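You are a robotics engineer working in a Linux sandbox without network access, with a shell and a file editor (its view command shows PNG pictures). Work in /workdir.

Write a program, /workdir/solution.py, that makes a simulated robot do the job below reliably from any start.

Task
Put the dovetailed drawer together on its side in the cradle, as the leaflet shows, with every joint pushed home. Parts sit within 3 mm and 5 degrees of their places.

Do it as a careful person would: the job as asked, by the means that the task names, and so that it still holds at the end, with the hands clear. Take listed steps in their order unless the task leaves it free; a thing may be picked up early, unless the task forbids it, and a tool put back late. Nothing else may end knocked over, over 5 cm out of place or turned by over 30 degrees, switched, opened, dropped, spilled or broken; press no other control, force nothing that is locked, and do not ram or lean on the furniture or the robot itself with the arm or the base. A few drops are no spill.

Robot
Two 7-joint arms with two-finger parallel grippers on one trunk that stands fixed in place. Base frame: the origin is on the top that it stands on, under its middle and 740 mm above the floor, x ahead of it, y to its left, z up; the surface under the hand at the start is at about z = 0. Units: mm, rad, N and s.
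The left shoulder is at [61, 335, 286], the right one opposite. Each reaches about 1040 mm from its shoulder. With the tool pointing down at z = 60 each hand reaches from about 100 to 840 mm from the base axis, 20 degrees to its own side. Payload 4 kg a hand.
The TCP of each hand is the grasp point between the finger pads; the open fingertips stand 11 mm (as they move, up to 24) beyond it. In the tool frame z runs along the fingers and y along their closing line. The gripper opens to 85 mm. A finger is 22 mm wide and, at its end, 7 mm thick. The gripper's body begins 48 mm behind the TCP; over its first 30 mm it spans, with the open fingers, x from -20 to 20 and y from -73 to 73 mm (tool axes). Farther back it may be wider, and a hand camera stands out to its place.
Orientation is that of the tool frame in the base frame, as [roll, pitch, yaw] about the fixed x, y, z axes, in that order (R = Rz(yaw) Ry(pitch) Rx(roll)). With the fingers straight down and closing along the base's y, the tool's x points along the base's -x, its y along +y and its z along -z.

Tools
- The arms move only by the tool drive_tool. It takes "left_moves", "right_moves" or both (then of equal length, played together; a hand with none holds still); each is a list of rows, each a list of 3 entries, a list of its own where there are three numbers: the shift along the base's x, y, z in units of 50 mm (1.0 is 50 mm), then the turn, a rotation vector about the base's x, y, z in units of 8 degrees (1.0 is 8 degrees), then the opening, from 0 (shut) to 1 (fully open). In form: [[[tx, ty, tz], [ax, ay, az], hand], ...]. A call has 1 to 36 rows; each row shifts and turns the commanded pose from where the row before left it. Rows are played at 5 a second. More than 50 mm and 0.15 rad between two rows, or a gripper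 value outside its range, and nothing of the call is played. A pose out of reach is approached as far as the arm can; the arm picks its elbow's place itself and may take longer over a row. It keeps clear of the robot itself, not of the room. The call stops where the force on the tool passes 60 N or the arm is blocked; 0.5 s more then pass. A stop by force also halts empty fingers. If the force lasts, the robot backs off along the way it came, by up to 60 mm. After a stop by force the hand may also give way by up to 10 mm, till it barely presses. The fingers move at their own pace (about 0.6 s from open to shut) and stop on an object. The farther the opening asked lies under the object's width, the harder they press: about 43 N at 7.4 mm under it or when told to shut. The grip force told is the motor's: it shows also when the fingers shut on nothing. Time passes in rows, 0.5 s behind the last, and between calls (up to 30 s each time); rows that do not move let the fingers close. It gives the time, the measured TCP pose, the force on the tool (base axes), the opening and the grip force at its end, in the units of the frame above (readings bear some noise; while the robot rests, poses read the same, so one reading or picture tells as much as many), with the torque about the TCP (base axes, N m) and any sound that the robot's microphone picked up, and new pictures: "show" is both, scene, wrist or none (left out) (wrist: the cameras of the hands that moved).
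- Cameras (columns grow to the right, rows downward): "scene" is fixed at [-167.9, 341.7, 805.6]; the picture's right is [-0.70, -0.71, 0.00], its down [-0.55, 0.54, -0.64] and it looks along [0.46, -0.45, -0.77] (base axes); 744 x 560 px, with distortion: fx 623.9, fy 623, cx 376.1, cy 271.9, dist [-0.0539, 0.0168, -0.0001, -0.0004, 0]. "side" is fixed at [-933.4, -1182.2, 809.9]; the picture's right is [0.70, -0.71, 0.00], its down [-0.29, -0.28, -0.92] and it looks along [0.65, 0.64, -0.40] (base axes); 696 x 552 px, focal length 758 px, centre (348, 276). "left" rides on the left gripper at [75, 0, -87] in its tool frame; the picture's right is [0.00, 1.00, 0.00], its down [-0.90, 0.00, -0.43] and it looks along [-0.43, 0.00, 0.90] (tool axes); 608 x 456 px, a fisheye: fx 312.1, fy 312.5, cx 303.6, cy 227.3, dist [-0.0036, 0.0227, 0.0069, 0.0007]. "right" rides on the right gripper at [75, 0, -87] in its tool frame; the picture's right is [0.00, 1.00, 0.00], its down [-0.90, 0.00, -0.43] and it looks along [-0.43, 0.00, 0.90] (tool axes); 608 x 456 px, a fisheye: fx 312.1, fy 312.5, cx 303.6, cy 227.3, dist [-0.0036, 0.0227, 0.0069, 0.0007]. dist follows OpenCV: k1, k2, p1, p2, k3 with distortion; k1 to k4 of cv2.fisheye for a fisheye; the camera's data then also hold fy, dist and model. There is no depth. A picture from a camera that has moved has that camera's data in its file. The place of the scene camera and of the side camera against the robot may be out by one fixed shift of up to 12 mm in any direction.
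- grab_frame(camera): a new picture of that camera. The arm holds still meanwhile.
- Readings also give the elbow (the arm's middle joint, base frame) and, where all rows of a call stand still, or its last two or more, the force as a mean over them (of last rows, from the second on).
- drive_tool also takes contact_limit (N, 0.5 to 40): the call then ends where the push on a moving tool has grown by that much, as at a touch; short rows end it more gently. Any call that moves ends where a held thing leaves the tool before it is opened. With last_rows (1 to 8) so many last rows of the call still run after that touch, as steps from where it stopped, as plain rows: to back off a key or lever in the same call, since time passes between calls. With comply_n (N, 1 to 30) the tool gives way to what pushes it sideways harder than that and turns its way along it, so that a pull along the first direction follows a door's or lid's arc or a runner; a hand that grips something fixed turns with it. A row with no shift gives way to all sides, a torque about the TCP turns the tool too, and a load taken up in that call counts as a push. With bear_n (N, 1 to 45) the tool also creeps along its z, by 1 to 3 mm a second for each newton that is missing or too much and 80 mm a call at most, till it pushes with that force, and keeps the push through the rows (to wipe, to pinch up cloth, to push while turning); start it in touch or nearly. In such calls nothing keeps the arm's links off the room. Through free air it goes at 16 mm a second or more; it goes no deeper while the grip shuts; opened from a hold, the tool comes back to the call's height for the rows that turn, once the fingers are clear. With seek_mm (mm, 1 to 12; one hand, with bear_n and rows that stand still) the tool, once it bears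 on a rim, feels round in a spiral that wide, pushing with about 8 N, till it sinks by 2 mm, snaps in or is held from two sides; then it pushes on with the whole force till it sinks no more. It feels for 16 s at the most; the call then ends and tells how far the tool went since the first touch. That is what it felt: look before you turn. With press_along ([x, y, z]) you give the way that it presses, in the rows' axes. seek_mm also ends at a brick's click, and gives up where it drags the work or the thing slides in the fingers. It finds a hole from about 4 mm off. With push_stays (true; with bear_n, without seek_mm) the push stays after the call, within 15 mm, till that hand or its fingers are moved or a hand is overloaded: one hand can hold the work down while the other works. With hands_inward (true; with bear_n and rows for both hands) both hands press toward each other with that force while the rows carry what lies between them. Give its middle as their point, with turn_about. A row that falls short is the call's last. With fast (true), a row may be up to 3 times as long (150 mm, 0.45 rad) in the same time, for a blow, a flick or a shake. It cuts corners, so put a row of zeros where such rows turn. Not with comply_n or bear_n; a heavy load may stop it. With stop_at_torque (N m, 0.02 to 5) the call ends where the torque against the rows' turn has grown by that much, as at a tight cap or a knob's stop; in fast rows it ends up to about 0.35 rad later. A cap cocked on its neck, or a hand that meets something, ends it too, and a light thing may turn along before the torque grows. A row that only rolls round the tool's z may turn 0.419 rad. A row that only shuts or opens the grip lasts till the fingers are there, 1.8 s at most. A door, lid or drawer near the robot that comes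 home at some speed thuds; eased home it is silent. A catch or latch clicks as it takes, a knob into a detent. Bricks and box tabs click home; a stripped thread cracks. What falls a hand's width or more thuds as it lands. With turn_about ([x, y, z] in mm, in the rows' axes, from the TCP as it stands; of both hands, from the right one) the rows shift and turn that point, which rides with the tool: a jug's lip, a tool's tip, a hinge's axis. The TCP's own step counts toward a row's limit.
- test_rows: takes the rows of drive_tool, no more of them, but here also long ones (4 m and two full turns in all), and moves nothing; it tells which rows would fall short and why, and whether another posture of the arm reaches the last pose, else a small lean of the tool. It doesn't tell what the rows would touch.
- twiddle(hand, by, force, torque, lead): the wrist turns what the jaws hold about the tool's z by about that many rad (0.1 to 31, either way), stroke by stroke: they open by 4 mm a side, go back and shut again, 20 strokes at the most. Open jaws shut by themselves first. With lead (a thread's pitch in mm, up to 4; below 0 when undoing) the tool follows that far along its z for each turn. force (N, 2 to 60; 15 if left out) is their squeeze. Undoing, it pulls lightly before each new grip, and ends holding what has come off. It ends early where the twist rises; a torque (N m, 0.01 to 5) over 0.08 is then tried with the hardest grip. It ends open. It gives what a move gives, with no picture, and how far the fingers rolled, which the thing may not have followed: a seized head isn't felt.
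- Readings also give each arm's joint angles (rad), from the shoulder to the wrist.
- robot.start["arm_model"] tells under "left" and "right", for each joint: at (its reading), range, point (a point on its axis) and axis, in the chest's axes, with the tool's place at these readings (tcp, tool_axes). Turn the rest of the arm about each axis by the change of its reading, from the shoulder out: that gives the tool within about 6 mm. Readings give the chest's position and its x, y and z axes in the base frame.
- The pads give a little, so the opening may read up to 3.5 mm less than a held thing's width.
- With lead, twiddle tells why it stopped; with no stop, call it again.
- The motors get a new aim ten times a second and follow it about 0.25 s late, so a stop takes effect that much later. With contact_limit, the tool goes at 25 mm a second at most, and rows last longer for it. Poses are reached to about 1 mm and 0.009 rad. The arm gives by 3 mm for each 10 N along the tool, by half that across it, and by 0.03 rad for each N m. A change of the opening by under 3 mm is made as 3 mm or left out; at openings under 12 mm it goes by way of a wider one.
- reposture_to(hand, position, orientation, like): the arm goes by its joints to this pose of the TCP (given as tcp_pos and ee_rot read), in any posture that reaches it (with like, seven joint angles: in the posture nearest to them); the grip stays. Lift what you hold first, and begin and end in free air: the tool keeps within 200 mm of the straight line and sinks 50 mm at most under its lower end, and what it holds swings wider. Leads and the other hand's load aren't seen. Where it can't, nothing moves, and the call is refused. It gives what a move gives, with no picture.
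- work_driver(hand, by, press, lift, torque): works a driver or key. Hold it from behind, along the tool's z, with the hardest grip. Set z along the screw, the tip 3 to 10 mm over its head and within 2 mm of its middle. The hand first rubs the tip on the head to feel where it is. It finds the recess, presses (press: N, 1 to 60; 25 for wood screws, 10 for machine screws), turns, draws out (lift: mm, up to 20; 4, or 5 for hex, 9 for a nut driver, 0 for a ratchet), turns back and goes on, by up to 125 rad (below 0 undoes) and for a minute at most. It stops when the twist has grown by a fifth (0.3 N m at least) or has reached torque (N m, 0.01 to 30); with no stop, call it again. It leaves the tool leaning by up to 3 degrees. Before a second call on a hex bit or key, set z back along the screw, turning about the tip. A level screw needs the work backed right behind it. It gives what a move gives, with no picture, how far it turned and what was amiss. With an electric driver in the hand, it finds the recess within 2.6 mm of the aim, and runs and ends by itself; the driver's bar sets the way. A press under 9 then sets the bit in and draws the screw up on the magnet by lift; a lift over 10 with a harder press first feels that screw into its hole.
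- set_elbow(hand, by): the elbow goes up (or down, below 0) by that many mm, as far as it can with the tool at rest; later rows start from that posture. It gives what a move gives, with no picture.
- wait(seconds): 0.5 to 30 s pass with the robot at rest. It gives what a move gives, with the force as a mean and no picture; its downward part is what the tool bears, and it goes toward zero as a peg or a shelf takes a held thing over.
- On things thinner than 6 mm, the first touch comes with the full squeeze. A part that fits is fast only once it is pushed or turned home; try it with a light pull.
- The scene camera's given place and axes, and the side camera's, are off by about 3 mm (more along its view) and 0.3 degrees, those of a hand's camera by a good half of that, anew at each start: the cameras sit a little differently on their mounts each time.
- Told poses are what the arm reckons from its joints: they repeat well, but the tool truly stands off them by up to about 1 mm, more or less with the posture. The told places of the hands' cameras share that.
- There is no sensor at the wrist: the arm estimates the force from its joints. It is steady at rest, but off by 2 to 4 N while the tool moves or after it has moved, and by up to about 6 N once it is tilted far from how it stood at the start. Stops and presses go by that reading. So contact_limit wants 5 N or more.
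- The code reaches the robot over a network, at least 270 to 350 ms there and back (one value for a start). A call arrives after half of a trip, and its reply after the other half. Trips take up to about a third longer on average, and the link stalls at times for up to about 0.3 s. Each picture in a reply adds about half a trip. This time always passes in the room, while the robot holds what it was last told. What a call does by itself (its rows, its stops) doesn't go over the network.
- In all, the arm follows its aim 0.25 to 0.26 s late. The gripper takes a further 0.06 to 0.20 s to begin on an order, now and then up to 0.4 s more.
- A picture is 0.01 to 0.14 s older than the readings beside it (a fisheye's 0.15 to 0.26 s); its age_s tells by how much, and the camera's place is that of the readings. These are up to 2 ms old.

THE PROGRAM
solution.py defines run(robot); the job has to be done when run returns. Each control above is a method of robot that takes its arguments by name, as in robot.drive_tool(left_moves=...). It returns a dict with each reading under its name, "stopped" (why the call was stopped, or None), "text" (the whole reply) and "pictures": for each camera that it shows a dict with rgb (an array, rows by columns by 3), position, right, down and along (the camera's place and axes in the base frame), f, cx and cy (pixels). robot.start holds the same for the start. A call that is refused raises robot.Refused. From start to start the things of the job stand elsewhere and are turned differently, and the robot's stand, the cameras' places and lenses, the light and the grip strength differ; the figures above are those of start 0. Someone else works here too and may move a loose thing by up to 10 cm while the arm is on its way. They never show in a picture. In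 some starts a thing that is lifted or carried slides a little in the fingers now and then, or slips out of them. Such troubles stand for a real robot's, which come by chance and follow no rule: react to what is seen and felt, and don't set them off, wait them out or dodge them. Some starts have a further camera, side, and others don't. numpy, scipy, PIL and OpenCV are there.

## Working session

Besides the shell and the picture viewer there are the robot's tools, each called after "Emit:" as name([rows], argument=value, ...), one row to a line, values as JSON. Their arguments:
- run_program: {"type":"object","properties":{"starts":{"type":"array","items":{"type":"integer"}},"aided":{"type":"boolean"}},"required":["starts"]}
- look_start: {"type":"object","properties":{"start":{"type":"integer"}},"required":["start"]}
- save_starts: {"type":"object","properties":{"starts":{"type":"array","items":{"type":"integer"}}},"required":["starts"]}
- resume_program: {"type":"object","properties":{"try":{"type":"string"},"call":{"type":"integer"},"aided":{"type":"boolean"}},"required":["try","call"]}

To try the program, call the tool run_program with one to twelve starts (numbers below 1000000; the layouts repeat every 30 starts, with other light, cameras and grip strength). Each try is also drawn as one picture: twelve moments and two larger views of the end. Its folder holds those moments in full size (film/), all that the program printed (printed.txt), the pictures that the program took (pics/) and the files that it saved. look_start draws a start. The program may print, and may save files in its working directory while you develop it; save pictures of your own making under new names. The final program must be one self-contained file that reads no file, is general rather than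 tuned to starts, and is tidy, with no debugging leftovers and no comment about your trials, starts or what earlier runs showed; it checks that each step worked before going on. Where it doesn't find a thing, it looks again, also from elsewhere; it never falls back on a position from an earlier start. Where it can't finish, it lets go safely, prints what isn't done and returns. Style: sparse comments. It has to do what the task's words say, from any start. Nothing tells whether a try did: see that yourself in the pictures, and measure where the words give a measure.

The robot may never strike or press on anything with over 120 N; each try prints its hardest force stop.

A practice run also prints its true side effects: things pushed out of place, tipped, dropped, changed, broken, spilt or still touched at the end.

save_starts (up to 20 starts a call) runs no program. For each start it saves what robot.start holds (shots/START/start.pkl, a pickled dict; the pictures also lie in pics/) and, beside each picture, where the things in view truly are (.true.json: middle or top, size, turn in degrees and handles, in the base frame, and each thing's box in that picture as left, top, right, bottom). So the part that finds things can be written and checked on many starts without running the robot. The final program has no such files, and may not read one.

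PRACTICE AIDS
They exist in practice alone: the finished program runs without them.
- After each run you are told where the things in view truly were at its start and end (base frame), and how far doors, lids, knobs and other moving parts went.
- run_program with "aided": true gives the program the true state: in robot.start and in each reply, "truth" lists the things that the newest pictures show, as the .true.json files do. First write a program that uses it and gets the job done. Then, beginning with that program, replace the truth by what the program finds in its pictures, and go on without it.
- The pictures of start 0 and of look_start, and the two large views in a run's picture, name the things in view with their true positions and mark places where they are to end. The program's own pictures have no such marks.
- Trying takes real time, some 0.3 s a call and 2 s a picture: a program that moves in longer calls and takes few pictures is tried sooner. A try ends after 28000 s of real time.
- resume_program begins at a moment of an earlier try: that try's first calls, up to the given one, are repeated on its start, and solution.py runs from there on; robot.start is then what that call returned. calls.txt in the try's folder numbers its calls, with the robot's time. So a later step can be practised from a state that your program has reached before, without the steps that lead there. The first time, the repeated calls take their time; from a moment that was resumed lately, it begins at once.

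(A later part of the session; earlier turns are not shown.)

View /workdir/tmp/v.png

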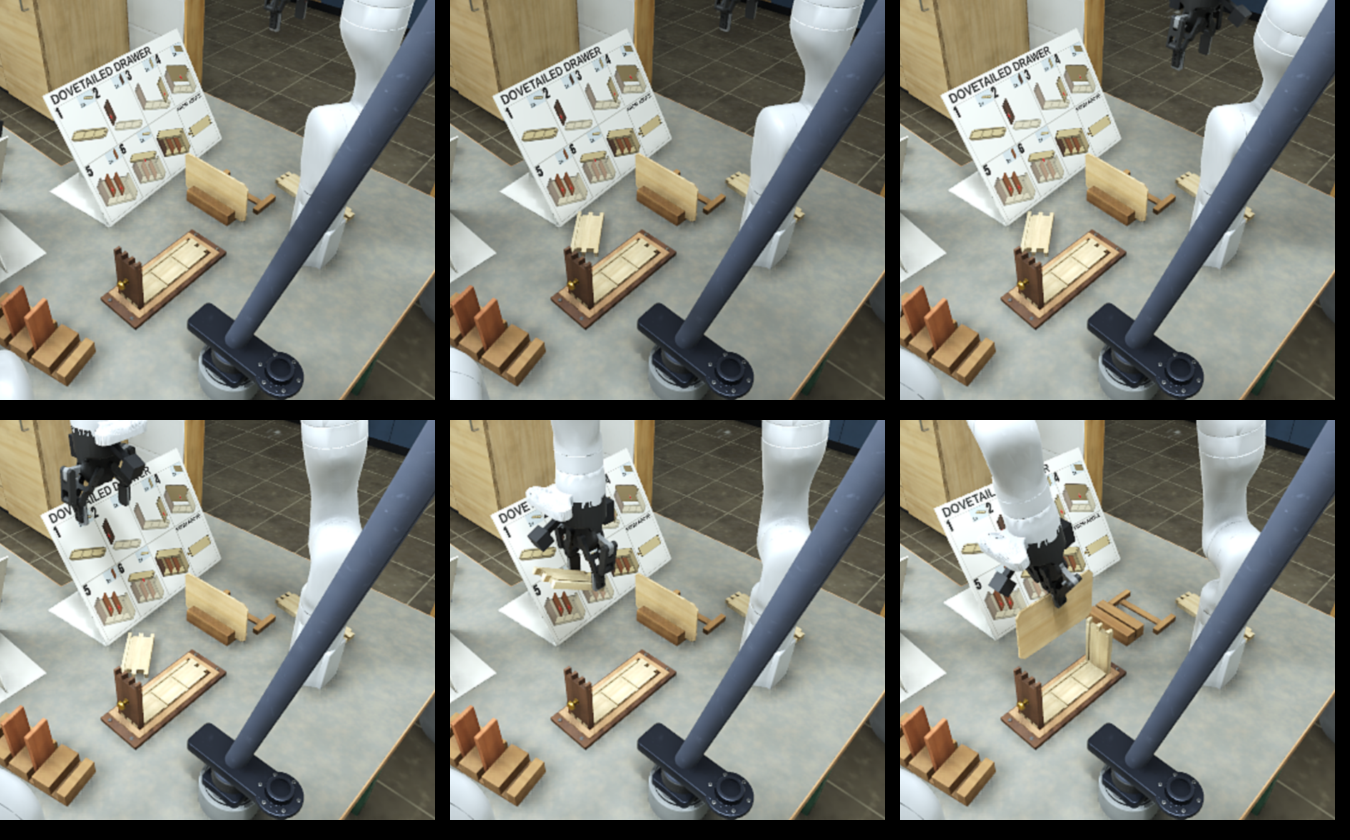

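Emit:
run_program(starts=[1024,1025,1026,1027,1028,1029,1030,1031,1032,1033,1034,1035], aided=false)

```text
start 1024: the program ran to its end; ended at 1177 s after 374 calls; force stops 0; side effects: none; picture: runs/053_start1024/film.png
truly, at the start (base frame, mm): drawer front middle [178.0, 190.0, 60.0], turned -143.0 degrees; drawer back middle [439.0, 97.0, 68.0], turned -12.0 degrees; drawer bottom middle [408.0, -249.0, 60.0], turned 13.0 degrees; divider middle [341.0, 117.0, 60.0], turned -12.0 degrees; divider middle [390.0, 107.0, 60.0], turned -12.0 degrees; upper drawer side middle [281.0, -467.0, 6.0], turned 171.0 degrees; slotted block middle [366.0, 112.0, 15.0], turned -12.0 degrees; slim diamond middle [470.0, 275.0, 10.0], turned -83.0 degrees; carton leaflet middle [631.0, 255.0, 133.0], turned 90.0 degrees; panel block middle [408.0, -251.0, 15.0], turned -77.0 degrees; slim diamond middle [375.0, 322.0, 10.0], turned -86.0 degrees; drawer leaflet middle [630.0, -275.0, 133.0], turned -90.0 degrees; slim diamond middle [280.0, 275.0, 10.0], turned -96.0 degrees; lower drawer side middle [320.0, -80.0, 15.0], turned -90.0 degrees; slim diamond middle [470.0, 370.0, 10.0], turned -99.0 degrees; slim diamond middle [280.0, 370.0, 10.0], turned -82.0 degrees
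truly, at the end (base frame, mm): drawer front middle [319.0, 19.0, 69.0], turned -90.0 degrees; drawer back middle [320.0, -169.0, 69.0], turned -90.0 degrees; drawer bottom middle [338.0, -80.0, 69.0], turned 90.0 degrees; divider middle [314.0, -52.0, 69.0], turned -90.0 degrees; divider middle [314.0, -108.0, 69.0], turned -90.0 degrees; upper drawer side middle [320.0, -80.0, 123.0], turned -90.0 degrees; slim diamond middle [280.0, 370.0, 10.0], turned -82.0 degrees; ten-sided frame middle [335.0, 550.0, 12.0], turned -90.0 degrees; slim diamond middle [375.0, 322.0, 10.0], turned -86.0 degrees; board rest middle [370.0, -375.0, 7.0], turned -90.0 degrees; slim diamond middle [280.0, 275.0, 10.0], turned -96.0 degrees; slim diamond middle [470.0, 370.0, 10.0], turned -99.0 degrees; slim diamond middle [470.0, 275.0, 10.0], turned -83.0 degrees
The first divider stands askew; setting it right.
Setback: the upper side slipped out of the fingers.
Setback: the upper side slipped out of the fingers.
The drawer is together.

start 1025: the program ran to its end; ended at 744 s after 236 calls; force stops 0; side effects: none; picture: runs/053_start1025/film.png
truly, at the start (base frame, mm): drawer front middle [326.0, -24.0, 60.0], turned -123.0 degrees; drawer back middle [356.0, 266.0, 68.0], turned -10.0 degrees; drawer bottom middle [222.0, -159.0, 60.0], turned 30.0 degrees; divider middle [257.0, 282.0, 60.0], turned -10.0 degrees; divider middle [306.0, 274.0, 60.0], turned -10.0 degrees; upper drawer side middle [303.0, -353.0, 15.0], turned -128.0 degrees; drawer leaflet middle [528.0, -106.0, 133.0], turned -89.0 degrees; carton leaflet middle [531.0, 355.0, 133.0], turned 90.0 degrees; slotted block middle [282.0, 278.0, 15.0], turned -10.0 degrees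; slim diamond middle [370.0, 375.0, 10.0], turned -83.0 degrees; panel block middle [223.0, -161.0, 15.0], turned -60.0 degrees; lower drawer side middle [220.0, 20.0, 15.0], turned -90.0 degrees; board rest middle [270.0, -275.0, 7.0], turned -90.0 degrees; slim diamond middle [275.0, 422.0, 10.0], turned -86.0 degrees; slim diamond middle [370.0, 470.0, 10.0], turned -99.0 degrees; slim diamond middle [180.0, 375.0, 10.0], turned -96.0 degrees
truly, at the end (base frame, mm): drawer front middle [219.0, 119.0, 69.0], turned -89.0 degrees; drawer back middle [220.0, -69.0, 69.0], turned -90.0 degrees; drawer bottom middle [238.0, 21.0, 69.0], turned 90.0 degrees; divider middle [213.0, -8.0, 69.0], turned 90.0 degrees; divider middle [214.0, 48.0, 69.0], turned -90.0 degrees; upper drawer side middle [219.0, 20.0, 123.0], turned -90.0 degrees; slim diamond middle [275.0, 422.0, 10.0], turned -86.0 degrees; slim diamond middle [370.0, 470.0, 10.0], turned -99.0 degrees; slim diamond middle [370.0, 375.0, 10.0], turned -83.0 degrees; slim diamond middle [180.0, 470.0, 10.0], turned -82.0 degrees; slim diamond middle [180.0, 375.0, 10.0], turned -96.0 degrees; carton leaflet middle [531.0, 355.0, 133.0], turned 90.0 degrees; slotted block middle [282.0, 278.0, 15.0], turned -10.0 degrees; ten-sided frame middle [235.0, 650.0, 12.0], turned -90.0 degrees; board rest middle [270.0, -275.0, 7.0], turned -90.0 degrees
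The drawer is together.

start 1026: the program ran to its end; ended at 832 s after 261 calls; force stops 0; side effects: none; picture: runs/053_start1026/film.png
truly, at the start (base frame, mm): drawer front middle [432.0, 89.0, 60.0], turned 151.0 degrees; drawer back middle [421.0, 202.0, 68.0], turned -7.0 degrees; drawer bottom middle [382.0, -170.0, 60.0], turned -27.0 degrees; divider middle [322.0, 214.0, 60.0], turned -7.0 degrees; divider middle [371.0, 208.0, 60.0], turned -7.0 degrees; upper drawer side middle [273.0, -389.0, 6.0], turned 136.0 degrees; drawer leaflet middle [620.0, -118.0, 133.0], turned -98.0 degrees; panel block middle [381.0, -172.0, 15.0], turned -117.0 degrees; lower drawer side middle [320.0, 20.0, 15.0], turned -90.0 degrees; board rest middle [370.0, -275.0, 7.0], turned -90.0 degrees; slotted block middle [346.0, 211.0, 15.0], turned -7.0 degrees; carton leaflet middle [631.0, 355.0, 133.0], turned 90.0 degrees; slim diamond middle [470.0, 375.0, 10.0], turned -83.0 degrees; slim diamond middle [280.0, 375.0, 10.0], turned -96.0 degrees; slim diamond middle [375.0, 422.0, 10.0], turned -86.0 degrees; slim diamond middle [470.0, 470.0, 10.0], turned -99.0 degrees
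truly, at the end (base frame, mm): drawer front middle [321.0, 119.0, 69.0], turned -90.0 degrees; drawer back middle [319.0, -69.0, 69.0], turned -91.0 degrees; drawer bottom middle [339.0, 20.0, 69.0], turned -91.0 degrees; divider middle [314.0, -8.0, 69.0], turned -90.0 degrees; divider middle [314.0, 48.0, 69.0], turned -91.0 degrees; upper drawer side middle [320.0, 20.0, 123.0], turned -91.0 degrees; slim diamond middle [280.0, 470.0, 10.0], turned -82.0 degrees; slim diamond middle [280.0, 375.0, 10.0], turned -96.0 degrees; slim diamond middle [375.0, 422.0, 10.0], turned -86.0 degrees; slim diamond middle [470.0, 470.0, 10.0], turned -99.0 degrees; slim diamond middle [470.0, 375.0, 10.0], turned -83.0 degrees; ten-sided frame middle [335.0, 650.0, 12.0], turned -90.0 degrees; slotted block middle [345.0, 211.0, 15.0], turned -7.0 degrees; board rest middle [370.0, -275.0, 7.0], turned -90.0 degrees
Setback: the upper side isn't where it was seen.
The drawer is together.

start 1027: the program ran to its end; ended at 650 s after 226 calls; force stops 0; side effects: none; picture: runs/053_start1027/film.png
truly, at the start (base frame, mm): drawer front middle [125.0, 86.0, 60.0], turned 159.0 degrees; drawer back middle [452.0, 177.0, 68.0], turned -26.0 degrees; drawer bottom middle [354.0, -156.0, 60.0], turned 34.0 degrees; divider middle [362.0, 220.0, 60.0], turned -26.0 degrees; divider middle [407.0, 199.0, 60.0], turned -26.0 degrees; upper drawer side middle [369.0, -412.0, 6.0], turned -41.0 degrees; drawer leaflet middle [638.0, -161.0, 133.0], turned -89.0 degrees; carton leaflet middle [631.0, 355.0, 133.0], turned 90.0 degrees; slim diamond middle [470.0, 375.0, 10.0], turned -83.0 degrees; slotted block middle [384.0, 209.0, 15.0], turned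 -26.0 degrees; panel block middle [355.0, -158.0, 15.0], turned -56.0 degrees; slim diamond middle [375.0, 422.0, 10.0], turned -86.0 degrees; slim diamond middle [470.0, 470.0, 10.0], turned -99.0 degrees; slim diamond middle [280.0, 375.0, 10.0], turned -96.0 degrees; lower drawer side middle [320.0, 20.0, 15.0], turned -90.0 degrees; board rest middle [370.0, -275.0, 7.0], turned -90.0 degrees
truly, at the end (base frame, mm): drawer front middle [320.0, 119.0, 69.0], turned -90.0 degrees; drawer back middle [319.0, -69.0, 69.0], turned -90.0 degrees; drawer bottom middle [339.0, 21.0, 69.0], turned 90.0 degrees; divider middle [314.0, -8.0, 69.0], turned -90.0 degrees; divider middle [314.0, 48.0, 69.0], turned -90.0 degrees; upper drawer side middle [320.0, 20.0, 123.0], turned -90.0 degrees; slim diamond middle [280.0, 470.0, 10.0], turned -82.0 degrees; slim diamond middle [280.0, 375.0, 10.0], turned -96.0 degrees; slim diamond middle [375.0, 422.0, 10.0], turned -86.0 degrees; slim diamond middle [470.0, 470.0, 10.0], turned -99.0 degrees; slim diamond middle [470.0, 375.0, 10.0], turned -83.0 degrees; ten-sided frame middle [335.0, 650.0, 12.0], turned -90.0 degrees; slotted block middle [384.0, 209.0, 15.0], turned -26.0 degrees; board rest middle [370.0, -275.0, 7.0], turned -90.0 degrees
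The drawer is together.

start 1028: the program ran to its end; ended at 1249 s after 368 calls; force stops 0; side effects: none; picture: runs/053_start1028/film.png
truly, at the start (base frame, mm): drawer front middle [421.0, 204.0, 60.0], turned 112.0 degrees; drawer back middle [280.0, 246.0, 68.0], turned 23.0 degrees; drawer bottom middle [296.0, -161.0, 60.0], turned -26.0 degrees; divider middle [188.0, 207.0, 60.0], turned 23.0 degrees; divider middle [234.0, 227.0, 60.0], turned 23.0 degrees; upper drawer side middle [247.0, -374.0, 6.0], turned 179.0 degrees; carton leaflet middle [581.0, 355.0, 133.0], turned 90.0 degrees; slim diamond middle [420.0, 375.0, 10.0], turned -83.0 degrees; slim diamond middle [420.0, 470.0, 10.0], turned -99.0 degrees; drawer leaflet middle [574.0, -132.0, 133.0], turned -86.0 degrees; slim diamond middle [325.0, 422.0, 10.0], turned -86.0 degrees; lower drawer side middle [270.0, 20.0, 15.0], turned -90.0 degrees; panel block middle [295.0, -163.0, 15.0], turned -116.0 degrees; slim diamond middle [230.0, 375.0, 10.0], turned -96.0 degrees; slim diamond middle [230.0, 470.0, 10.0], turned -82.0 degrees; board rest middle [320.0, -275.0, 7.0], turned -90.0 degrees
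truly, at the end (base frame, mm): drawer front middle [271.0, 119.0, 69.0], turned -90.0 degrees; drawer back middle [271.0, -70.0, 69.0], turned -90.0 degrees; drawer bottom middle [289.0, 20.0, 69.0], turned -90.0 degrees; divider middle [264.0, -9.0, 69.0], turned -90.0 degrees; divider middle [264.0, 47.0, 69.0], turned -90.0 degrees; upper drawer side middle [271.0, 20.0, 123.0], turned -90.0 degrees; slim diamond middle [325.0, 422.0, 10.0], turned -86.0 degrees; slim diamond middle [230.0, 470.0, 10.0], turned -82.0 degrees; slim diamond middle [230.0, 375.0, 10.0], turned -96.0 degrees; slim diamond middle [420.0, 470.0, 10.0], turned -99.0 degrees; slim diamond middle [420.0, 375.0, 10.0], turned -83.0 degrees; ten-sided frame middle [285.0, 650.0, 12.0], turned -90.0 degrees; carton leaflet middle [581.0, 355.0, 133.0], turned 90.0 degrees; slotted block middle [211.0, 217.0, 15.0], turned 23.0 degrees; board rest middle [320.0, -275.0, 7.0], turned -90.0 degrees
Setback: the bottom slid as it was lifted.
Setback: the upper side slipped out of the fingers.
Setback: the upper side slipped out of the fingers.
The upper side lies hemmed in; drawing it out.
The drawer is together.

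start 1029: the program ran to its end; ended at 697 s after 234 calls; force stops 0; side effects: none; picture: runs/053_start1029/film.png
truly, at the start (base frame, mm): drawer front middle [414.0, 63.0, 60.0], turned 31.0 degrees; drawer back middle [395.0, 214.0, 68.0], turned 4.0 degrees; drawer bottom middle [337.0, -227.0, 60.0], turned -13.0 degrees; divider middle [296.0, 208.0, 60.0], turned 4.0 degrees; divider middle [346.0, 211.0, 60.0], turned 4.0 degrees; upper drawer side middle [326.0, -429.0, 13.0], turned -38.0 degrees; drawer leaflet middle [573.0, -193.0, 133.0], turned -90.0 degrees; panel block middle [337.0, -230.0, 15.0], turned -103.0 degrees; carton leaflet middle [581.0, 305.0, 133.0], turned 90.0 degrees; slotted block middle [321.0, 209.0, 15.0], turned 4.0 degrees; slim diamond middle [420.0, 325.0, 10.0], turned -83.0 degrees; slim diamond middle [325.0, 372.0, 10.0], turned -86.0 degrees; board rest middle [299.0, -376.0, 7.0], turned -83.0 degrees; slim diamond middle [420.0, 420.0, 10.0], turned -99.0 degrees; slim diamond middle [230.0, 325.0, 10.0], turned -96.0 degrees; lower drawer side middle [270.0, -30.0, 15.0], turned -90.0 degrees
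truly, at the end (base frame, mm): drawer front middle [269.0, 69.0, 69.0], turned -90.0 degrees; drawer back middle [269.0, -120.0, 69.0], turned -90.0 degrees; drawer bottom middle [288.0, -30.0, 69.0], turned -90.0 degrees; divider middle [263.0, -58.0, 69.0], turned -90.0 degrees; divider middle [264.0, -2.0, 69.0], turned -90.0 degrees; upper drawer side middle [269.0, -30.0, 123.0], turned -90.0 degrees; slim diamond middle [230.0, 420.0, 10.0], turned -82.0 degrees; slim diamond middle [325.0, 372.0, 10.0], turned -86.0 degrees; slim diamond middle [420.0, 420.0, 10.0], turned -99.0 degrees; slim diamond middle [230.0, 325.0, 10.0], turned -96.0 degrees; ten-sided frame middle [285.0, 600.0, 12.0], turned -90.0 degrees; board rest middle [299.0, -376.0, 7.0], turned -83.0 degrees; slim diamond middle [420.0, 325.0, 10.0], turned -83.0 degrees; slotted block middle [321.0, 209.0, 15.0], turned 4.0 degrees; carton leaflet middle [581.0, 305.0, 133.0], turned 90.0 degrees
The drawer is together.

start 1030: the program ran to its end; ended at 674 s after 226 calls; force stops 0; side effects: none; picture: runs/053_start1030/film.png
truly, at the start (base frame, mm): drawer front middle [427.0, -160.0, 60.0], turned -168.0 degrees; drawer back middle [378.0, 108.0, 68.0], turned 9.0 degrees; drawer bottom middle [365.0, -261.0, 60.0], turned 21.0 degrees; divider middle [279.0, 92.0, 60.0], turned 9.0 degrees; divider middle [329.0, 100.0, 60.0], turned 9.0 degrees; upper drawer side middle [230.0, -449.0, 6.0], turned 141.0 degrees; slotted block middle [304.0, 96.0, 15.0], turned 9.0 degrees; carton leaflet middle [581.0, 255.0, 133.0], turned 90.0 degrees; drawer leaflet middle [576.0, -234.0, 133.0], turned -90.0 degrees; slim diamond middle [420.0, 275.0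, 10.0], turned -83.0 degrees; lower drawer side middle [270.0, -80.0, 15.0], turned -90.0 degrees; panel block middle [366.0, -263.0, 15.0], turned -69.0 degrees; board rest middle [320.0, -375.0, 7.0], turned -90.0 degrees; slim diamond middle [325.0, 322.0, 10.0], turned -86.0 degrees; slim diamond middle [420.0, 370.0, 10.0], turned -99.0 degrees; slim diamond middle [230.0, 275.0, 10.0], turned -96.0 degrees
truly, at the end (base frame, mm): drawer front middle [269.0, 19.0, 69.0], turned -90.0 degrees; drawer back middle [269.0, -170.0, 69.0], turned -90.0 degrees; drawer bottom middle [288.0, -81.0, 69.0], turned 90.0 degrees; divider middle [264.0, -108.0, 69.0], turned -90.0 degrees; divider middle [263.0, -52.0, 69.0], turned -90.0 degrees; upper drawer side middle [269.0, -80.0, 123.0], turned -90.0 degrees; ten-sided frame middle [285.0, 550.0, 12.0], turned -90.0 degrees; slim diamond middle [230.0, 370.0, 10.0], turned -82.0 degrees; slim diamond middle [325.0, 322.0, 10.0], turned -86.0 degrees; slim diamond middle [420.0, 370.0, 10.0], turned -99.0 degrees; board rest middle [320.0, -375.0, 7.0], turned -90.0 degrees; slim diamond middle [230.0, 275.0, 10.0], turned -96.0 degrees; slim diamond middle [420.0, 275.0, 10.0], turned -83.0 degrees; panel block middle [366.0, -263.0, 15.0], turned -69.0 degrees; carton leaflet middle [581.0, 255.0, 133.0], turned 90.0 degrees
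The drawer is together.

start 1031: the program ran to its end; ended at 668 s after 218 calls; force stops 0; side effects: none; picture: runs/053_start1031/film.png
truly, at the start (base frame, mm): drawer front middle [348.0, 79.0, 60.0], turned -157.0 degrees; drawer back middle [392.0, 188.0, 68.0], turned -6.0 degrees; drawer bottom middle [325.0, -196.0, 60.0], turned 14.0 degrees; divider middle [292.0, 198.0, 60.0], turned -6.0 degrees; divider middle [342.0, 193.0, 60.0], turned -6.0 degrees; upper drawer side middle [329.0, -329.0, 20.0], turned -177.0 degrees; drawer leaflet middle [580.0, -170.0, 133.0], turned -101.0 degrees; carton leaflet middle [581.0, 305.0, 133.0], turned 90.0 degrees; panel block middle [325.0, -198.0, 15.0], turned -76.0 degrees; slim diamond middle [420.0, 325.0, 10.0], turned -83.0 degrees; board rest middle [357.0, -346.0, 7.0], turned -86.0 degrees; lower drawer side middle [270.0, -30.0, 15.0], turned -90.0 degrees; slim diamond middle [420.0, 420.0, 10.0], turned -99.0 degrees; slotted block middle [317.0, 196.0, 15.0], turned -6.0 degrees; slim diamond middle [325.0, 372.0, 10.0], turned -86.0 degrees; slim diamond middle [230.0, 325.0, 10.0], turned -96.0 degrees
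truly, at the end (base frame, mm): drawer front middle [270.0, 69.0, 69.0], turned -90.0 degrees; drawer back middle [270.0, -119.0, 69.0], turned -90.0 degrees; drawer bottom middle [289.0, -29.0, 69.0], turned 90.0 degrees; divider middle [264.0, -58.0, 69.0], turned -90.0 degrees; divider middle [264.0, -2.0, 69.0], turned -90.0 degrees; upper drawer side middle [270.0, -30.0, 123.0], turned -90.0 degrees; slim diamond middle [230.0, 420.0, 10.0], turned -82.0 degrees; slim diamond middle [325.0, 372.0, 10.0], turned -86.0 degrees; slim diamond middle [420.0, 420.0, 10.0], turned -99.0 degrees; slim diamond middle [230.0, 325.0, 10.0], turned -96.0 degrees; ten-sided frame middle [285.0, 600.0, 12.0], turned -90.0 degrees; slim diamond middle [420.0, 325.0, 10.0], turned -83.0 degrees; board rest middle [357.0, -346.0, 7.0], turned -86.0 degrees; carton leaflet middle [581.0, 305.0, 133.0], turned 90.0 degrees; slotted block middle [315.0, 196.0, 15.0], turned -6.0 degrees
The drawer is together.

start 1032: the program ran to its end; ended at 927 s after 280 calls; force stops 0; side effects: none; picture: runs/053_start1032/film.png
truly, at the start (base frame, mm): drawer front middle [75.0, 134.0, 60.0], turned -105.0 degrees; drawer back middle [379.0, 154.0, 68.0], turned 8.0 degrees; drawer bottom middle [164.0, -248.0, 60.0], turned 3.0 degrees; divider middle [280.0, 140.0, 60.0], turned 8.0 degrees; divider middle [329.0, 147.0, 60.0], turned 8.0 degrees; upper drawer side middle [193.0, -487.0, 6.0], turned 178.0 degrees; drawer leaflet middle [507.0, -199.0, 133.0], turned -87.0 degrees; carton leaflet middle [531.0, 255.0, 133.0], turned 90.0 degrees; slotted block middle [305.0, 144.0, 15.0], turned 8.0 degrees; slim diamond middle [370.0, 275.0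, 10.0], turned -83.0 degrees; board rest middle [270.0, -375.0, 7.0], turned -90.0 degrees; slim diamond middle [370.0, 370.0, 10.0], turned -99.0 degrees; slim diamond middle [275.0, 322.0, 10.0], turned -86.0 degrees; slim diamond middle [180.0, 275.0, 10.0], turned -96.0 degrees; panel block middle [164.0, -250.0, 15.0], turned -87.0 degrees; lower drawer side middle [220.0, -80.0, 15.0], turned -90.0 degrees
truly, at the end (base frame, mm): drawer front middle [219.0, 19.0, 69.0], turned -90.0 degrees; drawer back middle [220.0, -169.0, 69.0], turned -90.0 degrees; drawer bottom middle [239.0, -79.0, 69.0], turned 90.0 degrees; divider middle [214.0, -51.0, 69.0], turned -90.0 degrees; divider middle [214.0, -107.0, 69.0], turned -90.0 degrees; upper drawer side middle [220.0, -79.0, 123.0], turned -90.0 degrees; slim diamond middle [370.0, 370.0, 10.0], turned -99.0 degrees; ten-sided frame middle [235.0, 550.0, 12.0], turned -90.0 degrees; slim diamond middle [275.0, 322.0, 10.0], turned -86.0 degrees; slim diamond middle [180.0, 370.0, 10.0], turned -82.0 degrees; board rest middle [270.0, -375.0, 7.0], turned -90.0 degrees; slim diamond middle [370.0, 275.0, 10.0], turned -83.0 degrees; slim diamond middle [180.0, 275.0, 10.0], turned -96.0 degrees; carton leaflet middle [531.0, 255.0, 133.0], turned 90.0 degrees; parquetry leaflet middle [539.0, 710.0, 133.0], turned -90.0 degrees
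Setback: the bottom slid as it was lifted.
Setback: the upper side slipped out of the fingers.
The drawer is together.

start 1033: the program ran to its end; ended at 1254 s after 352 calls; force stops 0; side effects: none; picture: runs/053_start1033/film.png
truly, at the start (base frame, mm): drawer front middle [474.0, -68.0, 15.0], turned -72.0 degrees; drawer back middle [374.0, 145.0, 68.0], turned 25.0 degrees; drawer bottom middle [282.0, -236.0, 60.0], turned -6.0 degrees; divider middle [283.0, 103.0, 60.0], turned 25.0 degrees; divider middle [329.0, 124.0, 60.0], turned 25.0 degrees; upper drawer side middle [390.0, -462.0, 9.0], turned -82.0 degrees; drawer leaflet middle [612.0, -293.0, 133.0], turned -84.0 degrees; board rest middle [370.0, -375.0, 7.0], turned -90.0 degrees; slotted block middle [306.0, 113.0, 15.0], turned 25.0 degrees; panel block middle [282.0, -239.0, 15.0], turned -96.0 degrees; carton leaflet middle [631.0, 255.0, 133.0], turned 90.0 degrees; slim diamond middle [470.0, 275.0, 10.0], turned -83.0 degrees; slim diamond middle [375.0, 322.0, 10.0], turned -86.0 degrees; slim diamond middle [280.0, 275.0, 10.0], turned -96.0 degrees; lower drawer side middle [320.0, -80.0, 15.0], turned -90.0 degrees; slim diamond middle [470.0, 370.0, 10.0], turned -99.0 degrees
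truly, at the end (base frame, mm): drawer front middle [320.0, 19.0, 69.0], turned -90.0 degrees; drawer back middle [320.0, -169.0, 69.0], turned -90.0 degrees; drawer bottom middle [339.0, -79.0, 69.0], turned -90.0 degrees; divider middle [313.0, -52.0, 69.0], turned 90.0 degrees; divider middle [314.0, -108.0, 69.0], turned -90.0 degrees; upper drawer side middle [320.0, -80.0, 123.0], turned -90.0 degrees; slim diamond middle [280.0, 370.0, 10.0], turned -82.0 degrees; ten-sided frame middle [335.0, 550.0, 12.0], turned -90.0 degrees; slim diamond middle [375.0, 322.0, 10.0], turned -86.0 degrees; board rest middle [370.0, -375.0, 7.0], turned -90.0 degrees; slim diamond middle [280.0, 275.0, 10.0], turned -96.0 degrees; slim diamond middle [470.0, 370.0, 10.0], turned -99.0 degrees; slim diamond middle [470.0, 275.0, 10.0], turned -83.0 degrees; panel block middle [282.0, -239.0, 15.0], turned -96.0 degrees
Setback: the front slipped out of the fingers.
Setback: the front isn't where it was seen.
The drawer is together.

start 1034: the program ran to its end; ended at 850 s after 272 calls; force stops 0; side effects: none; picture: runs/053_start1034/film.png
truly, at the start (base frame, mm): drawer front middle [409.0, -189.0, 60.0], turned 162.0 degrees; drawer back middle [366.0, 86.0, 68.0], turned 17.0 degrees; drawer bottom middle [211.0, -303.0, 60.0], turned -30.0 degrees; divider middle [270.0, 56.0, 60.0], turned 17.0 degrees; divider middle [318.0, 71.0, 60.0], turned 17.0 degrees; upper drawer side middle [212.0, -530.0, 6.0], turned -61.0 degrees; carton leaflet middle [581.0, 205.0, 133.0], turned 90.0 degrees; board rest middle [320.0, -425.0, 7.0], turned -90.0 degrees; drawer leaflet middle [571.0, -259.0, 133.0], turned -86.0 degrees; slim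 diamond middle [420.0, 225.0, 10.0], turned -83.0 degrees; slotted block middle [294.0, 64.0, 15.0], turned 17.0 degrees; knob pack middle [800.0, -40.0, 16.0], turned -176.0 degrees; panel block middle [209.0, -305.0, 15.0], turned -120.0 degrees; brown carton left top flap middle [833.0, 110.0, 8.0], turned to 0.0 degrees (shut 90.0, open 0.0); lower drawer side middle [270.0, -130.0, 15.0], turned -90.0 degrees; brown carton front top flap middle [829.0, 140.0, 2.0], turned to 0.0 degrees (shut 90.0, open 0.0)
truly, at the end (base frame, mm): drawer front middle [270.0, -31.0, 69.0], turned -90.0 degrees; drawer back middle [271.0, -219.0, 69.0], turned -90.0 degrees; drawer bottom middle [289.0, -130.0, 69.0], turned 90.0 degrees; divider middle [264.0, -157.0, 69.0], turned 90.0 degrees; divider middle [263.0, -102.0, 69.0], turned 90.0 degrees; upper drawer side middle [270.0, -129.0, 123.0], turned -90.0 degrees; ten-sided frame middle [285.0, 500.0, 12.0], turned -90.0 degrees; board rest middle [320.0, -425.0, 7.0], turned -90.0 degrees; slim diamond middle [230.0, 320.0, 10.0], turned -82.0 degrees; slim diamond middle [420.0, 320.0, 10.0], turned -99.0 degrees; slim diamond middle [325.0, 272.0, 10.0], turned -86.0 degrees; panel block middle [210.0, -304.0, 15.0], turned -120.0 degrees; slim diamond middle [230.0, 225.0, 10.0], turned -96.0 degrees; slim diamond middle [420.0, 225.0, 10.0], turned -83.0 degrees; broad diamond middle [420.0, 680.0, 10.0], turned -99.0 degrees; parquetry leaflet middle [589.0, 660.0, 133.0], turned -90.0 degrees
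truly, parts that move: brown carton left top flap turns from 90 (shut) to 0 (open) degrees: 0 at the start, 0 to 0 on the way, 0 at the end; brown carton front top flap turns from 90 (shut) to 0 (open) degrees: 0 at the start, 0 to 0 on the way, 0 at the end
The front stands askew; setting it right.
Setback: the first divider slid as it was lifted.
The drawer is together.

start 1035: the program ran to its end; ended at 835 s after 271 calls; force stops 0; side effects: none; picture: runs/053_start1035/film.png
truly, at the start (base frame, mm): drawer front middle [179.0, -68.0, 15.0], turned -88.0 degrees; drawer back middle [347.0, 141.0, 68.0], turned -30.0 degrees; drawer bottom middle [321.0, -186.0, 60.0], turned 6.0 degrees; divider middle [260.0, 190.0, 60.0], turned -30.0 degrees; divider middle [304.0, 165.0, 60.0], turned -30.0 degrees; upper drawer side middle [404.0, -409.0, 14.0], turned -123.0 degrees; drawer leaflet middle [633.0, -171.0, 133.0], turned -88.0 degrees; panel block middle [321.0, -189.0, 15.0], turned -84.0 degrees; board rest middle [329.0, -344.0, 7.0], turned -106.0 degrees; slotted block middle [282.0, 178.0, 15.0], turned -30.0 degrees; carton leaflet middle [631.0, 305.0, 133.0], turned 90.0 degrees; slim diamond middle [470.0, 325.0, 10.0], turned -83.0 degrees; lower drawer side middle [320.0, -30.0, 15.0], turned -90.0 degrees; slim diamond middle [375.0, 372.0, 10.0], turned -86.0 degrees; slim diamond middle [280.0, 325.0, 10.0], turned -96.0 degrees; slim diamond middle [470.0, 420.0, 10.0], turned -99.0 degrees
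truly, at the end (base frame, mm): drawer front middle [319.0, 68.0, 69.0], turned -89.0 degrees; drawer back middle [320.0, -120.0, 69.0], turned -90.0 degrees; drawer bottom middle [339.0, -30.0, 69.0], turned 90.0 degrees; divider middle [313.0, -59.0, 69.0], turned -90.0 degrees; divider middle [314.0, -3.0, 69.0], turned -90.0 degrees; upper drawer side middle [320.0, -31.0, 123.0], turned -90.0 degrees; slim diamond middle [280.0, 420.0, 10.0], turned -82.0 degrees; slim diamond middle [375.0, 372.0, 10.0], turned -86.0 degrees; slim diamond middle [280.0, 325.0, 10.0], turned -96.0 degrees; ten-sided frame middle [335.0, 600.0, 12.0], turned -90.0 degrees; slim diamond middle [470.0, 420.0, 10.0], turned -99.0 degrees; board rest middle [329.0, -344.0, 7.0], turned -107.0 degrees; slim diamond middle [470.0, 325.0, 10.0], turned -83.0 degrees; slotted block middle [282.0, 178.0, 15.0], turned -30.0 degrees
The drawer is together.
```

```bash
cd /workdir && cmp solution.py tmp/solution_clean_v3.py && cmp solution.py runs/053_start1035/solution.py && echo same && ls runs | tail -4
```

```text
same
053_start1032
053_start1033
053_start1034
053_start1035
```

Emit:
run_program(starts=[1036,1037,1038,1039,1040,1041], aided=false)

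```text
start 1036: the program ran to its end; ended at 696 s after 216 calls; force stops 0; side effects: none; picture: runs/054_start1036/film.png
truly, at the start (base frame, mm): drawer front middle [119.0, 47.0, 60.0], turned -106.0 degrees; drawer back middle [319.0, 188.0, 68.0], turned -22.0 degrees; drawer bottom middle [227.0, -204.0, 60.0], turned -12.0 degrees; divider middle [226.0, 225.0, 60.0], turned -22.0 degrees; divider middle [272.0, 206.0, 60.0], turned -22.0 degrees; upper drawer side middle [273.0, -422.0, 16.0], turned 51.0 degrees; drawer leaflet middle [580.0, -138.0, 133.0], turned -88.0 degrees; carton leaflet middle [581.0, 305.0, 133.0], turned 90.0 degrees; slim diamond middle [420.0, 325.0, 10.0], turned -83.0 degrees; slotted block middle [249.0, 216.0, 15.0], turned -22.0 degrees; slim diamond middle [325.0, 372.0, 10.0], turned -86.0 degrees; lower drawer side middle [270.0, -30.0, 15.0], turned -90.0 degrees; slim diamond middle [420.0, 420.0, 10.0], turned -99.0 degrees; slim diamond middle [230.0, 325.0, 10.0], turned -96.0 degrees; panel block middle [227.0, -206.0, 15.0], turned -102.0 degrees; board rest middle [231.0, -340.0, 7.0], turned -103.0 degrees
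truly, at the end (base frame, mm): drawer front middle [269.0, 69.0, 69.0], turned -89.0 degrees; drawer back middle [269.0, -120.0, 69.0], turned -90.0 degrees; drawer bottom middle [288.0, -29.0, 69.0], turned -90.0 degrees; divider middle [263.0, -58.0, 69.0], turned -90.0 degrees; divider middle [263.0, -2.0, 69.0], turned -90.0 degrees; upper drawer side middle [269.0, -30.0, 123.0], turned -90.0 degrees; slim diamond middle [230.0, 420.0, 10.0], turned -82.0 degrees; slim diamond middle [325.0, 372.0, 10.0], turned -86.0 degrees; slim diamond middle [420.0, 420.0, 10.0], turned -99.0 degrees; slim diamond middle [230.0, 325.0, 10.0], turned -96.0 degrees; ten-sided frame middle [285.0, 600.0, 12.0], turned -90.0 degrees; slim diamond middle [420.0, 325.0, 10.0], turned -83.0 degrees; board rest middle [231.0, -340.0, 7.0], turned -103.0 degrees; slotted block middle [248.0, 216.0, 15.0], turned -22.0 degrees; carton leaflet middle [581.0, 305.0, 133.0], turned 90.0 degrees
The drawer is together.

start 1037: the program ran to its end; ended at 916 s after 288 calls; force stops 0; side effects: none; picture: runs/054_start1037/film.png
truly, at the start (base frame, mm): drawer front middle [419.0, 142.0, 60.0], turned 14.0 degrees; drawer back middle [402.0, 336.0, 68.0], turned 11.0 degrees; drawer bottom middle [361.0, -115.0, 60.0], turned 38.0 degrees; divider middle [303.0, 317.0, 60.0], turned 11.0 degrees; divider middle [353.0, 327.0, 60.0], turned 11.0 degrees; upper drawer side middle [295.0, -324.0, 6.0], turned -156.0 degrees; carton leaflet middle [581.0, 405.0, 133.0], turned 90.0 degrees; slim diamond middle [420.0, 425.0, 10.0], turned -83.0 degrees; slim diamond middle [420.0, 520.0, 10.0], turned -99.0 degrees; drawer leaflet middle [572.0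, -74.0, 133.0], turned -92.0 degrees; slim diamond middle [325.0, 472.0, 10.0], turned -86.0 degrees; slotted block middle [328.0, 322.0, 15.0], turned 11.0 degrees; panel block middle [363.0, -117.0, 15.0], turned -52.0 degrees; slim diamond middle [230.0, 425.0, 10.0], turned -96.0 degrees; slim diamond middle [230.0, 520.0, 10.0], turned -82.0 degrees; board rest middle [320.0, -225.0, 7.0], turned -90.0 degrees
truly, at the end (base frame, mm): drawer front middle [270.0, 168.0, 69.0], turned -90.0 degrees; drawer back middle [270.0, -20.0, 69.0], turned -91.0 degrees; drawer bottom middle [289.0, 69.0, 69.0], turned 90.0 degrees; divider middle [264.0, 42.0, 69.0], turned -90.0 degrees; divider middle [264.0, 98.0, 69.0], turned -90.0 degrees; upper drawer side middle [270.0, 70.0, 123.0], turned -90.0 degrees; slim diamond middle [325.0, 472.0, 10.0], turned -86.0 degrees; slim diamond middle [230.0, 425.0, 10.0], turned -96.0 degrees; slim diamond middle [230.0, 520.0, 10.0], turned -82.0 degrees; slotted block middle [330.0, 322.0, 15.0], turned 11.0 degrees; slim diamond middle [420.0, 425.0, 10.0], turned -83.0 degrees; slim diamond middle [420.0, 520.0, 10.0], turned -99.0 degrees; carton leaflet middle [581.0, 405.0, 133.0], turned 90.0 degrees; ten-sided frame middle [285.0, 700.0, 12.0], turned -90.0 degrees
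Setback: the first divider slid as it was lifted.
Setback: the second divider slid as it was lifted.
The drawer is together.

start 1038: the program ran to its end; ended at 699 s after 226 calls; force stops 0; side effects: none; picture: runs/054_start1038/film.png
truly, at the start (base frame, mm): drawer front middle [430.0, -68.0, 60.0], turned 169.0 degrees; drawer back middle [419.0, 191.0, 68.0], turned -5.0 degrees; drawer bottom middle [384.0, -175.0, 60.0], turned 15.0 degrees; divider middle [319.0, 199.0, 60.0], turned -5.0 degrees; divider middle [369.0, 195.0, 60.0], turned -5.0 degrees; upper drawer side middle [286.0, -330.0, 17.0], turned 49.0 degrees; drawer leaflet middle [614.0, -142.0, 133.0], turned -87.0 degrees; panel block middle [384.0, -178.0, 15.0], turned -75.0 degrees; board rest middle [370.0, -275.0, 7.0], turned -90.0 degrees; slotted block middle [344.0, 197.0, 15.0], turned -5.0 degrees; lower drawer side middle [320.0, 20.0, 15.0], turned -90.0 degrees; carton leaflet middle [631.0, 355.0, 133.0], turned 90.0 degrees; slim diamond middle [470.0, 375.0, 10.0], turned -83.0 degrees; slim diamond middle [280.0, 375.0, 10.0], turned -96.0 degrees; slim diamond middle [375.0, 422.0, 10.0], turned -86.0 degrees; slim diamond middle [470.0, 470.0, 10.0], turned -99.0 degrees
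truly, at the end (base frame, mm): drawer front middle [319.0, 119.0, 69.0], turned -90.0 degrees; drawer back middle [319.0, -69.0, 69.0], turned -90.0 degrees; drawer bottom middle [338.0, 21.0, 69.0], turned 90.0 degrees; divider middle [314.0, -8.0, 69.0], turned -90.0 degrees; divider middle [314.0, 48.0, 69.0], turned -90.0 degrees; upper drawer side middle [319.0, 20.0, 123.0], turned -90.0 degrees; slim diamond middle [280.0, 470.0, 10.0], turned -82.0 degrees; slim diamond middle [280.0, 375.0, 10.0], turned -96.0 degrees; slim diamond middle [375.0, 422.0, 10.0], turned -86.0 degrees; slim diamond middle [470.0, 470.0, 10.0], turned -99.0 degrees; slim diamond middle [470.0, 375.0, 10.0], turned -83.0 degrees; ten-sided frame middle [335.0, 650.0, 12.0], turned -90.0 degrees; slotted block middle [343.0, 197.0, 15.0], turned -5.0 degrees; board rest middle [370.0, -275.0, 7.0], turned -90.0 degrees; carton leaflet middle [631.0, 355.0, 133.0], turned 90.0 degrees
The drawer is together.

start 1039: the program ran to its end; ended at 651 s after 225 calls; force stops 0; side effects: none; picture: runs/054_start1039/film.png
truly, at the start (base frame, mm): drawer front middle [477.0, 26.0, 60.0], turned 79.0 degrees; drawer back middle [476.0, 134.0, 68.0], turned -21.0 degrees; drawer bottom middle [239.0, -260.0, 60.0], turned 13.0 degrees; divider middle [382.0, 171.0, 60.0], turned -21.0 degrees; divider middle [429.0, 153.0, 60.0], turned -21.0 degrees; upper drawer side middle [274.0, -451.0, 15.0], turned 77.0 degrees; drawer leaflet middle [596.0, -235.0, 133.0], turned -89.0 degrees; board rest middle [370.0, -375.0, 7.0], turned -90.0 degrees; slotted block middle [406.0, 162.0, 15.0], turned -21.0 degrees; panel block middle [239.0, -262.0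, 15.0], turned -77.0 degrees; lower drawer side middle [320.0, -80.0, 15.0], turned -90.0 degrees; carton leaflet middle [631.0, 255.0, 133.0], turned 90.0 degrees; slim diamond middle [470.0, 275.0, 10.0], turned -83.0 degrees; slim diamond middle [375.0, 322.0, 10.0], turned -86.0 degrees; slim diamond middle [280.0, 275.0, 10.0], turned -96.0 degrees; slim diamond middle [470.0, 370.0, 10.0], turned -99.0 degrees
truly, at the end (base frame, mm): drawer front middle [319.0, 18.0, 69.0], turned -90.0 degrees; drawer back middle [319.0, -170.0, 69.0], turned -90.0 degrees; drawer bottom middle [338.0, -80.0, 69.0], turned 90.0 degrees; divider middle [313.0, -52.0, 69.0], turned -90.0 degrees; divider middle [314.0, -108.0, 69.0], turned -90.0 degrees; upper drawer side middle [319.0, -80.0, 123.0], turned -90.0 degrees; slim diamond middle [280.0, 370.0, 10.0], turned -82.0 degrees; ten-sided frame middle [335.0, 550.0, 12.0], turned -90.0 degrees; slim diamond middle [375.0, 322.0, 10.0], turned -86.0 degrees; board rest middle [371.0, -375.0, 7.0], turned -90.0 degrees; slim diamond middle [280.0, 275.0, 10.0], turned -96.0 degrees; slim diamond middle [470.0, 370.0, 10.0], turned -99.0 degrees; slim diamond middle [470.0, 275.0, 10.0], turned -83.0 degrees; panel block middle [239.0, -262.0, 15.0], turned -77.0 degrees
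The drawer is together.

start 1040: the program ran to its end; ended at 661 s after 236 calls; force stops 0; side effects: none; picture: runs/054_start1040/film.png
truly, at the start (base frame, mm): drawer front middle [438.0, 145.0, 60.0], turned -93.0 degrees; drawer back middle [313.0, 284.0, 68.0], turned 14.0 degrees; drawer bottom middle [354.0, -171.0, 60.0], turned -4.0 degrees; divider middle [216.0, 260.0, 60.0], turned 14.0 degrees; divider middle [264.0, 272.0, 60.0], turned 14.0 degrees; upper drawer side middle [389.0, -10.0, 6.0], turned -116.0 degrees; carton leaflet middle [581.0, 355.0, 133.0], turned 90.0 degrees; drawer leaflet middle [579.0, -153.0, 133.0], turned -93.0 degrees; slim diamond middle [420.0, 375.0, 10.0], turned -83.0 degrees; panel block middle [354.0, -174.0, 15.0], turned -94.0 degrees; slim diamond middle [420.0, 470.0, 10.0], turned -99.0 degrees; slim diamond middle [325.0, 422.0, 10.0], turned -86.0 degrees; slotted block middle [240.0, 266.0, 15.0], turned 14.0 degrees; lower drawer side middle [270.0, 20.0, 15.0], turned -90.0 degrees; slim diamond middle [230.0, 375.0, 10.0], turned -96.0 degrees; board rest middle [320.0, -275.0, 7.0], turned -90.0 degrees
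truly, at the end (base frame, mm): drawer front middle [270.0, 119.0, 69.0], turned -90.0 degrees; drawer back middle [269.0, -70.0, 69.0], turned -90.0 degrees; drawer bottom middle [289.0, 20.0, 69.0], turned -90.0 degrees; divider middle [264.0, -8.0, 69.0], turned -90.0 degrees; divider middle [263.0, 48.0, 69.0], turned -90.0 degrees; upper drawer side middle [270.0, 20.0, 123.0], turned -90.0 degrees; slim diamond middle [325.0, 422.0, 10.0], turned -86.0 degrees; slim diamond middle [230.0, 470.0, 10.0], turned -82.0 degrees; slim diamond middle [230.0, 375.0, 10.0], turned -96.0 degrees; slim diamond middle [420.0, 470.0, 10.0], turned -99.0 degrees; slim diamond middle [420.0, 375.0, 10.0], turned -83.0 degrees; slotted block middle [240.0, 266.0, 15.0], turned 14.0 degrees; ten-sided frame middle [285.0, 650.0, 12.0], turned -90.0 degrees; carton leaflet middle [581.0, 355.0, 133.0], turned 90.0 degrees; board rest middle [320.0, -275.0, 7.0], turned -90.0 degrees
The second divider stands askew; setting it right.
The drawer is together.

start 1041: the program ran to its end; ended at 1025 s after 311 calls; force stops 0; side effects: none; picture: runs/054_start1041/film.png
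truly, at the start (base frame, mm): drawer front middle [154.0, 141.0, 60.0], turned 161.0 degrees; drawer back middle [395.0, 162.0, 68.0], turned 4.0 degrees; drawer bottom middle [255.0, -184.0, 60.0], turned -4.0 degrees; divider middle [295.0, 155.0, 60.0], turned 4.0 degrees; divider middle [345.0, 158.0, 60.0], turned 4.0 degrees; upper drawer side middle [398.0, -17.0, 6.0], turned -68.0 degrees; drawer leaflet middle [589.0, -150.0, 133.0], turned -90.0 degrees; carton leaflet middle [581.0, 305.0, 133.0], turned 90.0 degrees; slotted block middle [320.0, 157.0, 15.0], turned 4.0 degrees; slim diamond middle [420.0, 325.0, 10.0], turned -83.0 degrees; board rest middle [320.0, -325.0, 7.0], turned -90.0 degrees; panel block middle [255.0, -186.0, 15.0], turned -94.0 degrees; slim diamond middle [325.0, 372.0, 10.0], turned -86.0 degrees; slim diamond middle [420.0, 420.0, 10.0], turned -99.0 degrees; slim diamond middle [230.0, 325.0, 10.0], turned -96.0 degrees; lower drawer side middle [270.0, -30.0, 15.0], turned -90.0 degrees
truly, at the end (base frame, mm): drawer front middle [269.0, 70.0, 69.0], turned -90.0 degrees; drawer back middle [269.0, -119.0, 69.0], turned -90.0 degrees; drawer bottom middle [288.0, -28.0, 69.0], turned -90.0 degrees; divider middle [263.0, -57.0, 69.0], turned -90.0 degrees; divider middle [263.0, -1.0, 69.0], turned -90.0 degrees; upper drawer side middle [269.0, -29.0, 123.0], turned -90.0 degrees; slim diamond middle [230.0, 420.0, 10.0], turned -82.0 degrees; slim diamond middle [325.0, 372.0, 10.0], turned -86.0 degrees; slim diamond middle [420.0, 420.0, 10.0], turned -99.0 degrees; slim diamond middle [230.0, 325.0, 10.0], turned -96.0 degrees; ten-sided frame middle [285.0, 600.0, 12.0], turned -90.0 degrees; slim diamond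 middle [420.0, 325.0, 10.0], turned -83.0 degrees; board rest middle [320.0, -325.0, 7.0], turned -90.0 degrees; carton leaflet middle [581.0, 305.0, 133.0], turned 90.0 degrees
The front stands askew; setting it right.
Setback: the upper side slipped out of the fingers.
Setback: the upper side isn't where it was seen.
The drawer is together.
```

```bash
cd /workdir && cmp solution.py runs/054_start1041/solution.py && echo "solution.py is the tried file" && for k in "slipped out" "slid as" "stands askew" "met something" "out of reach" "isn't where" "Not done" "The drawer is together"; do echo "$k: $(cat runs/05[234]_start*/printed.txt | grep -c "$k") times in $(grep -l "$k" runs/05[234]_start*/printed.txt | wc -l) tries"; done
```

```text
solution.py is the tried file
slipped out: 10 times in 6 tries
slid as: 6 times in 5 tries
stands askew: 9 times in 7 tries
met something: 2 times in 2 tries
out of reach: 5 times in 1 tries
isn't where: 4 times in 4 tries
Not done: 0 times in 0 tries
The drawer is together: 30 times in 30 tries
```

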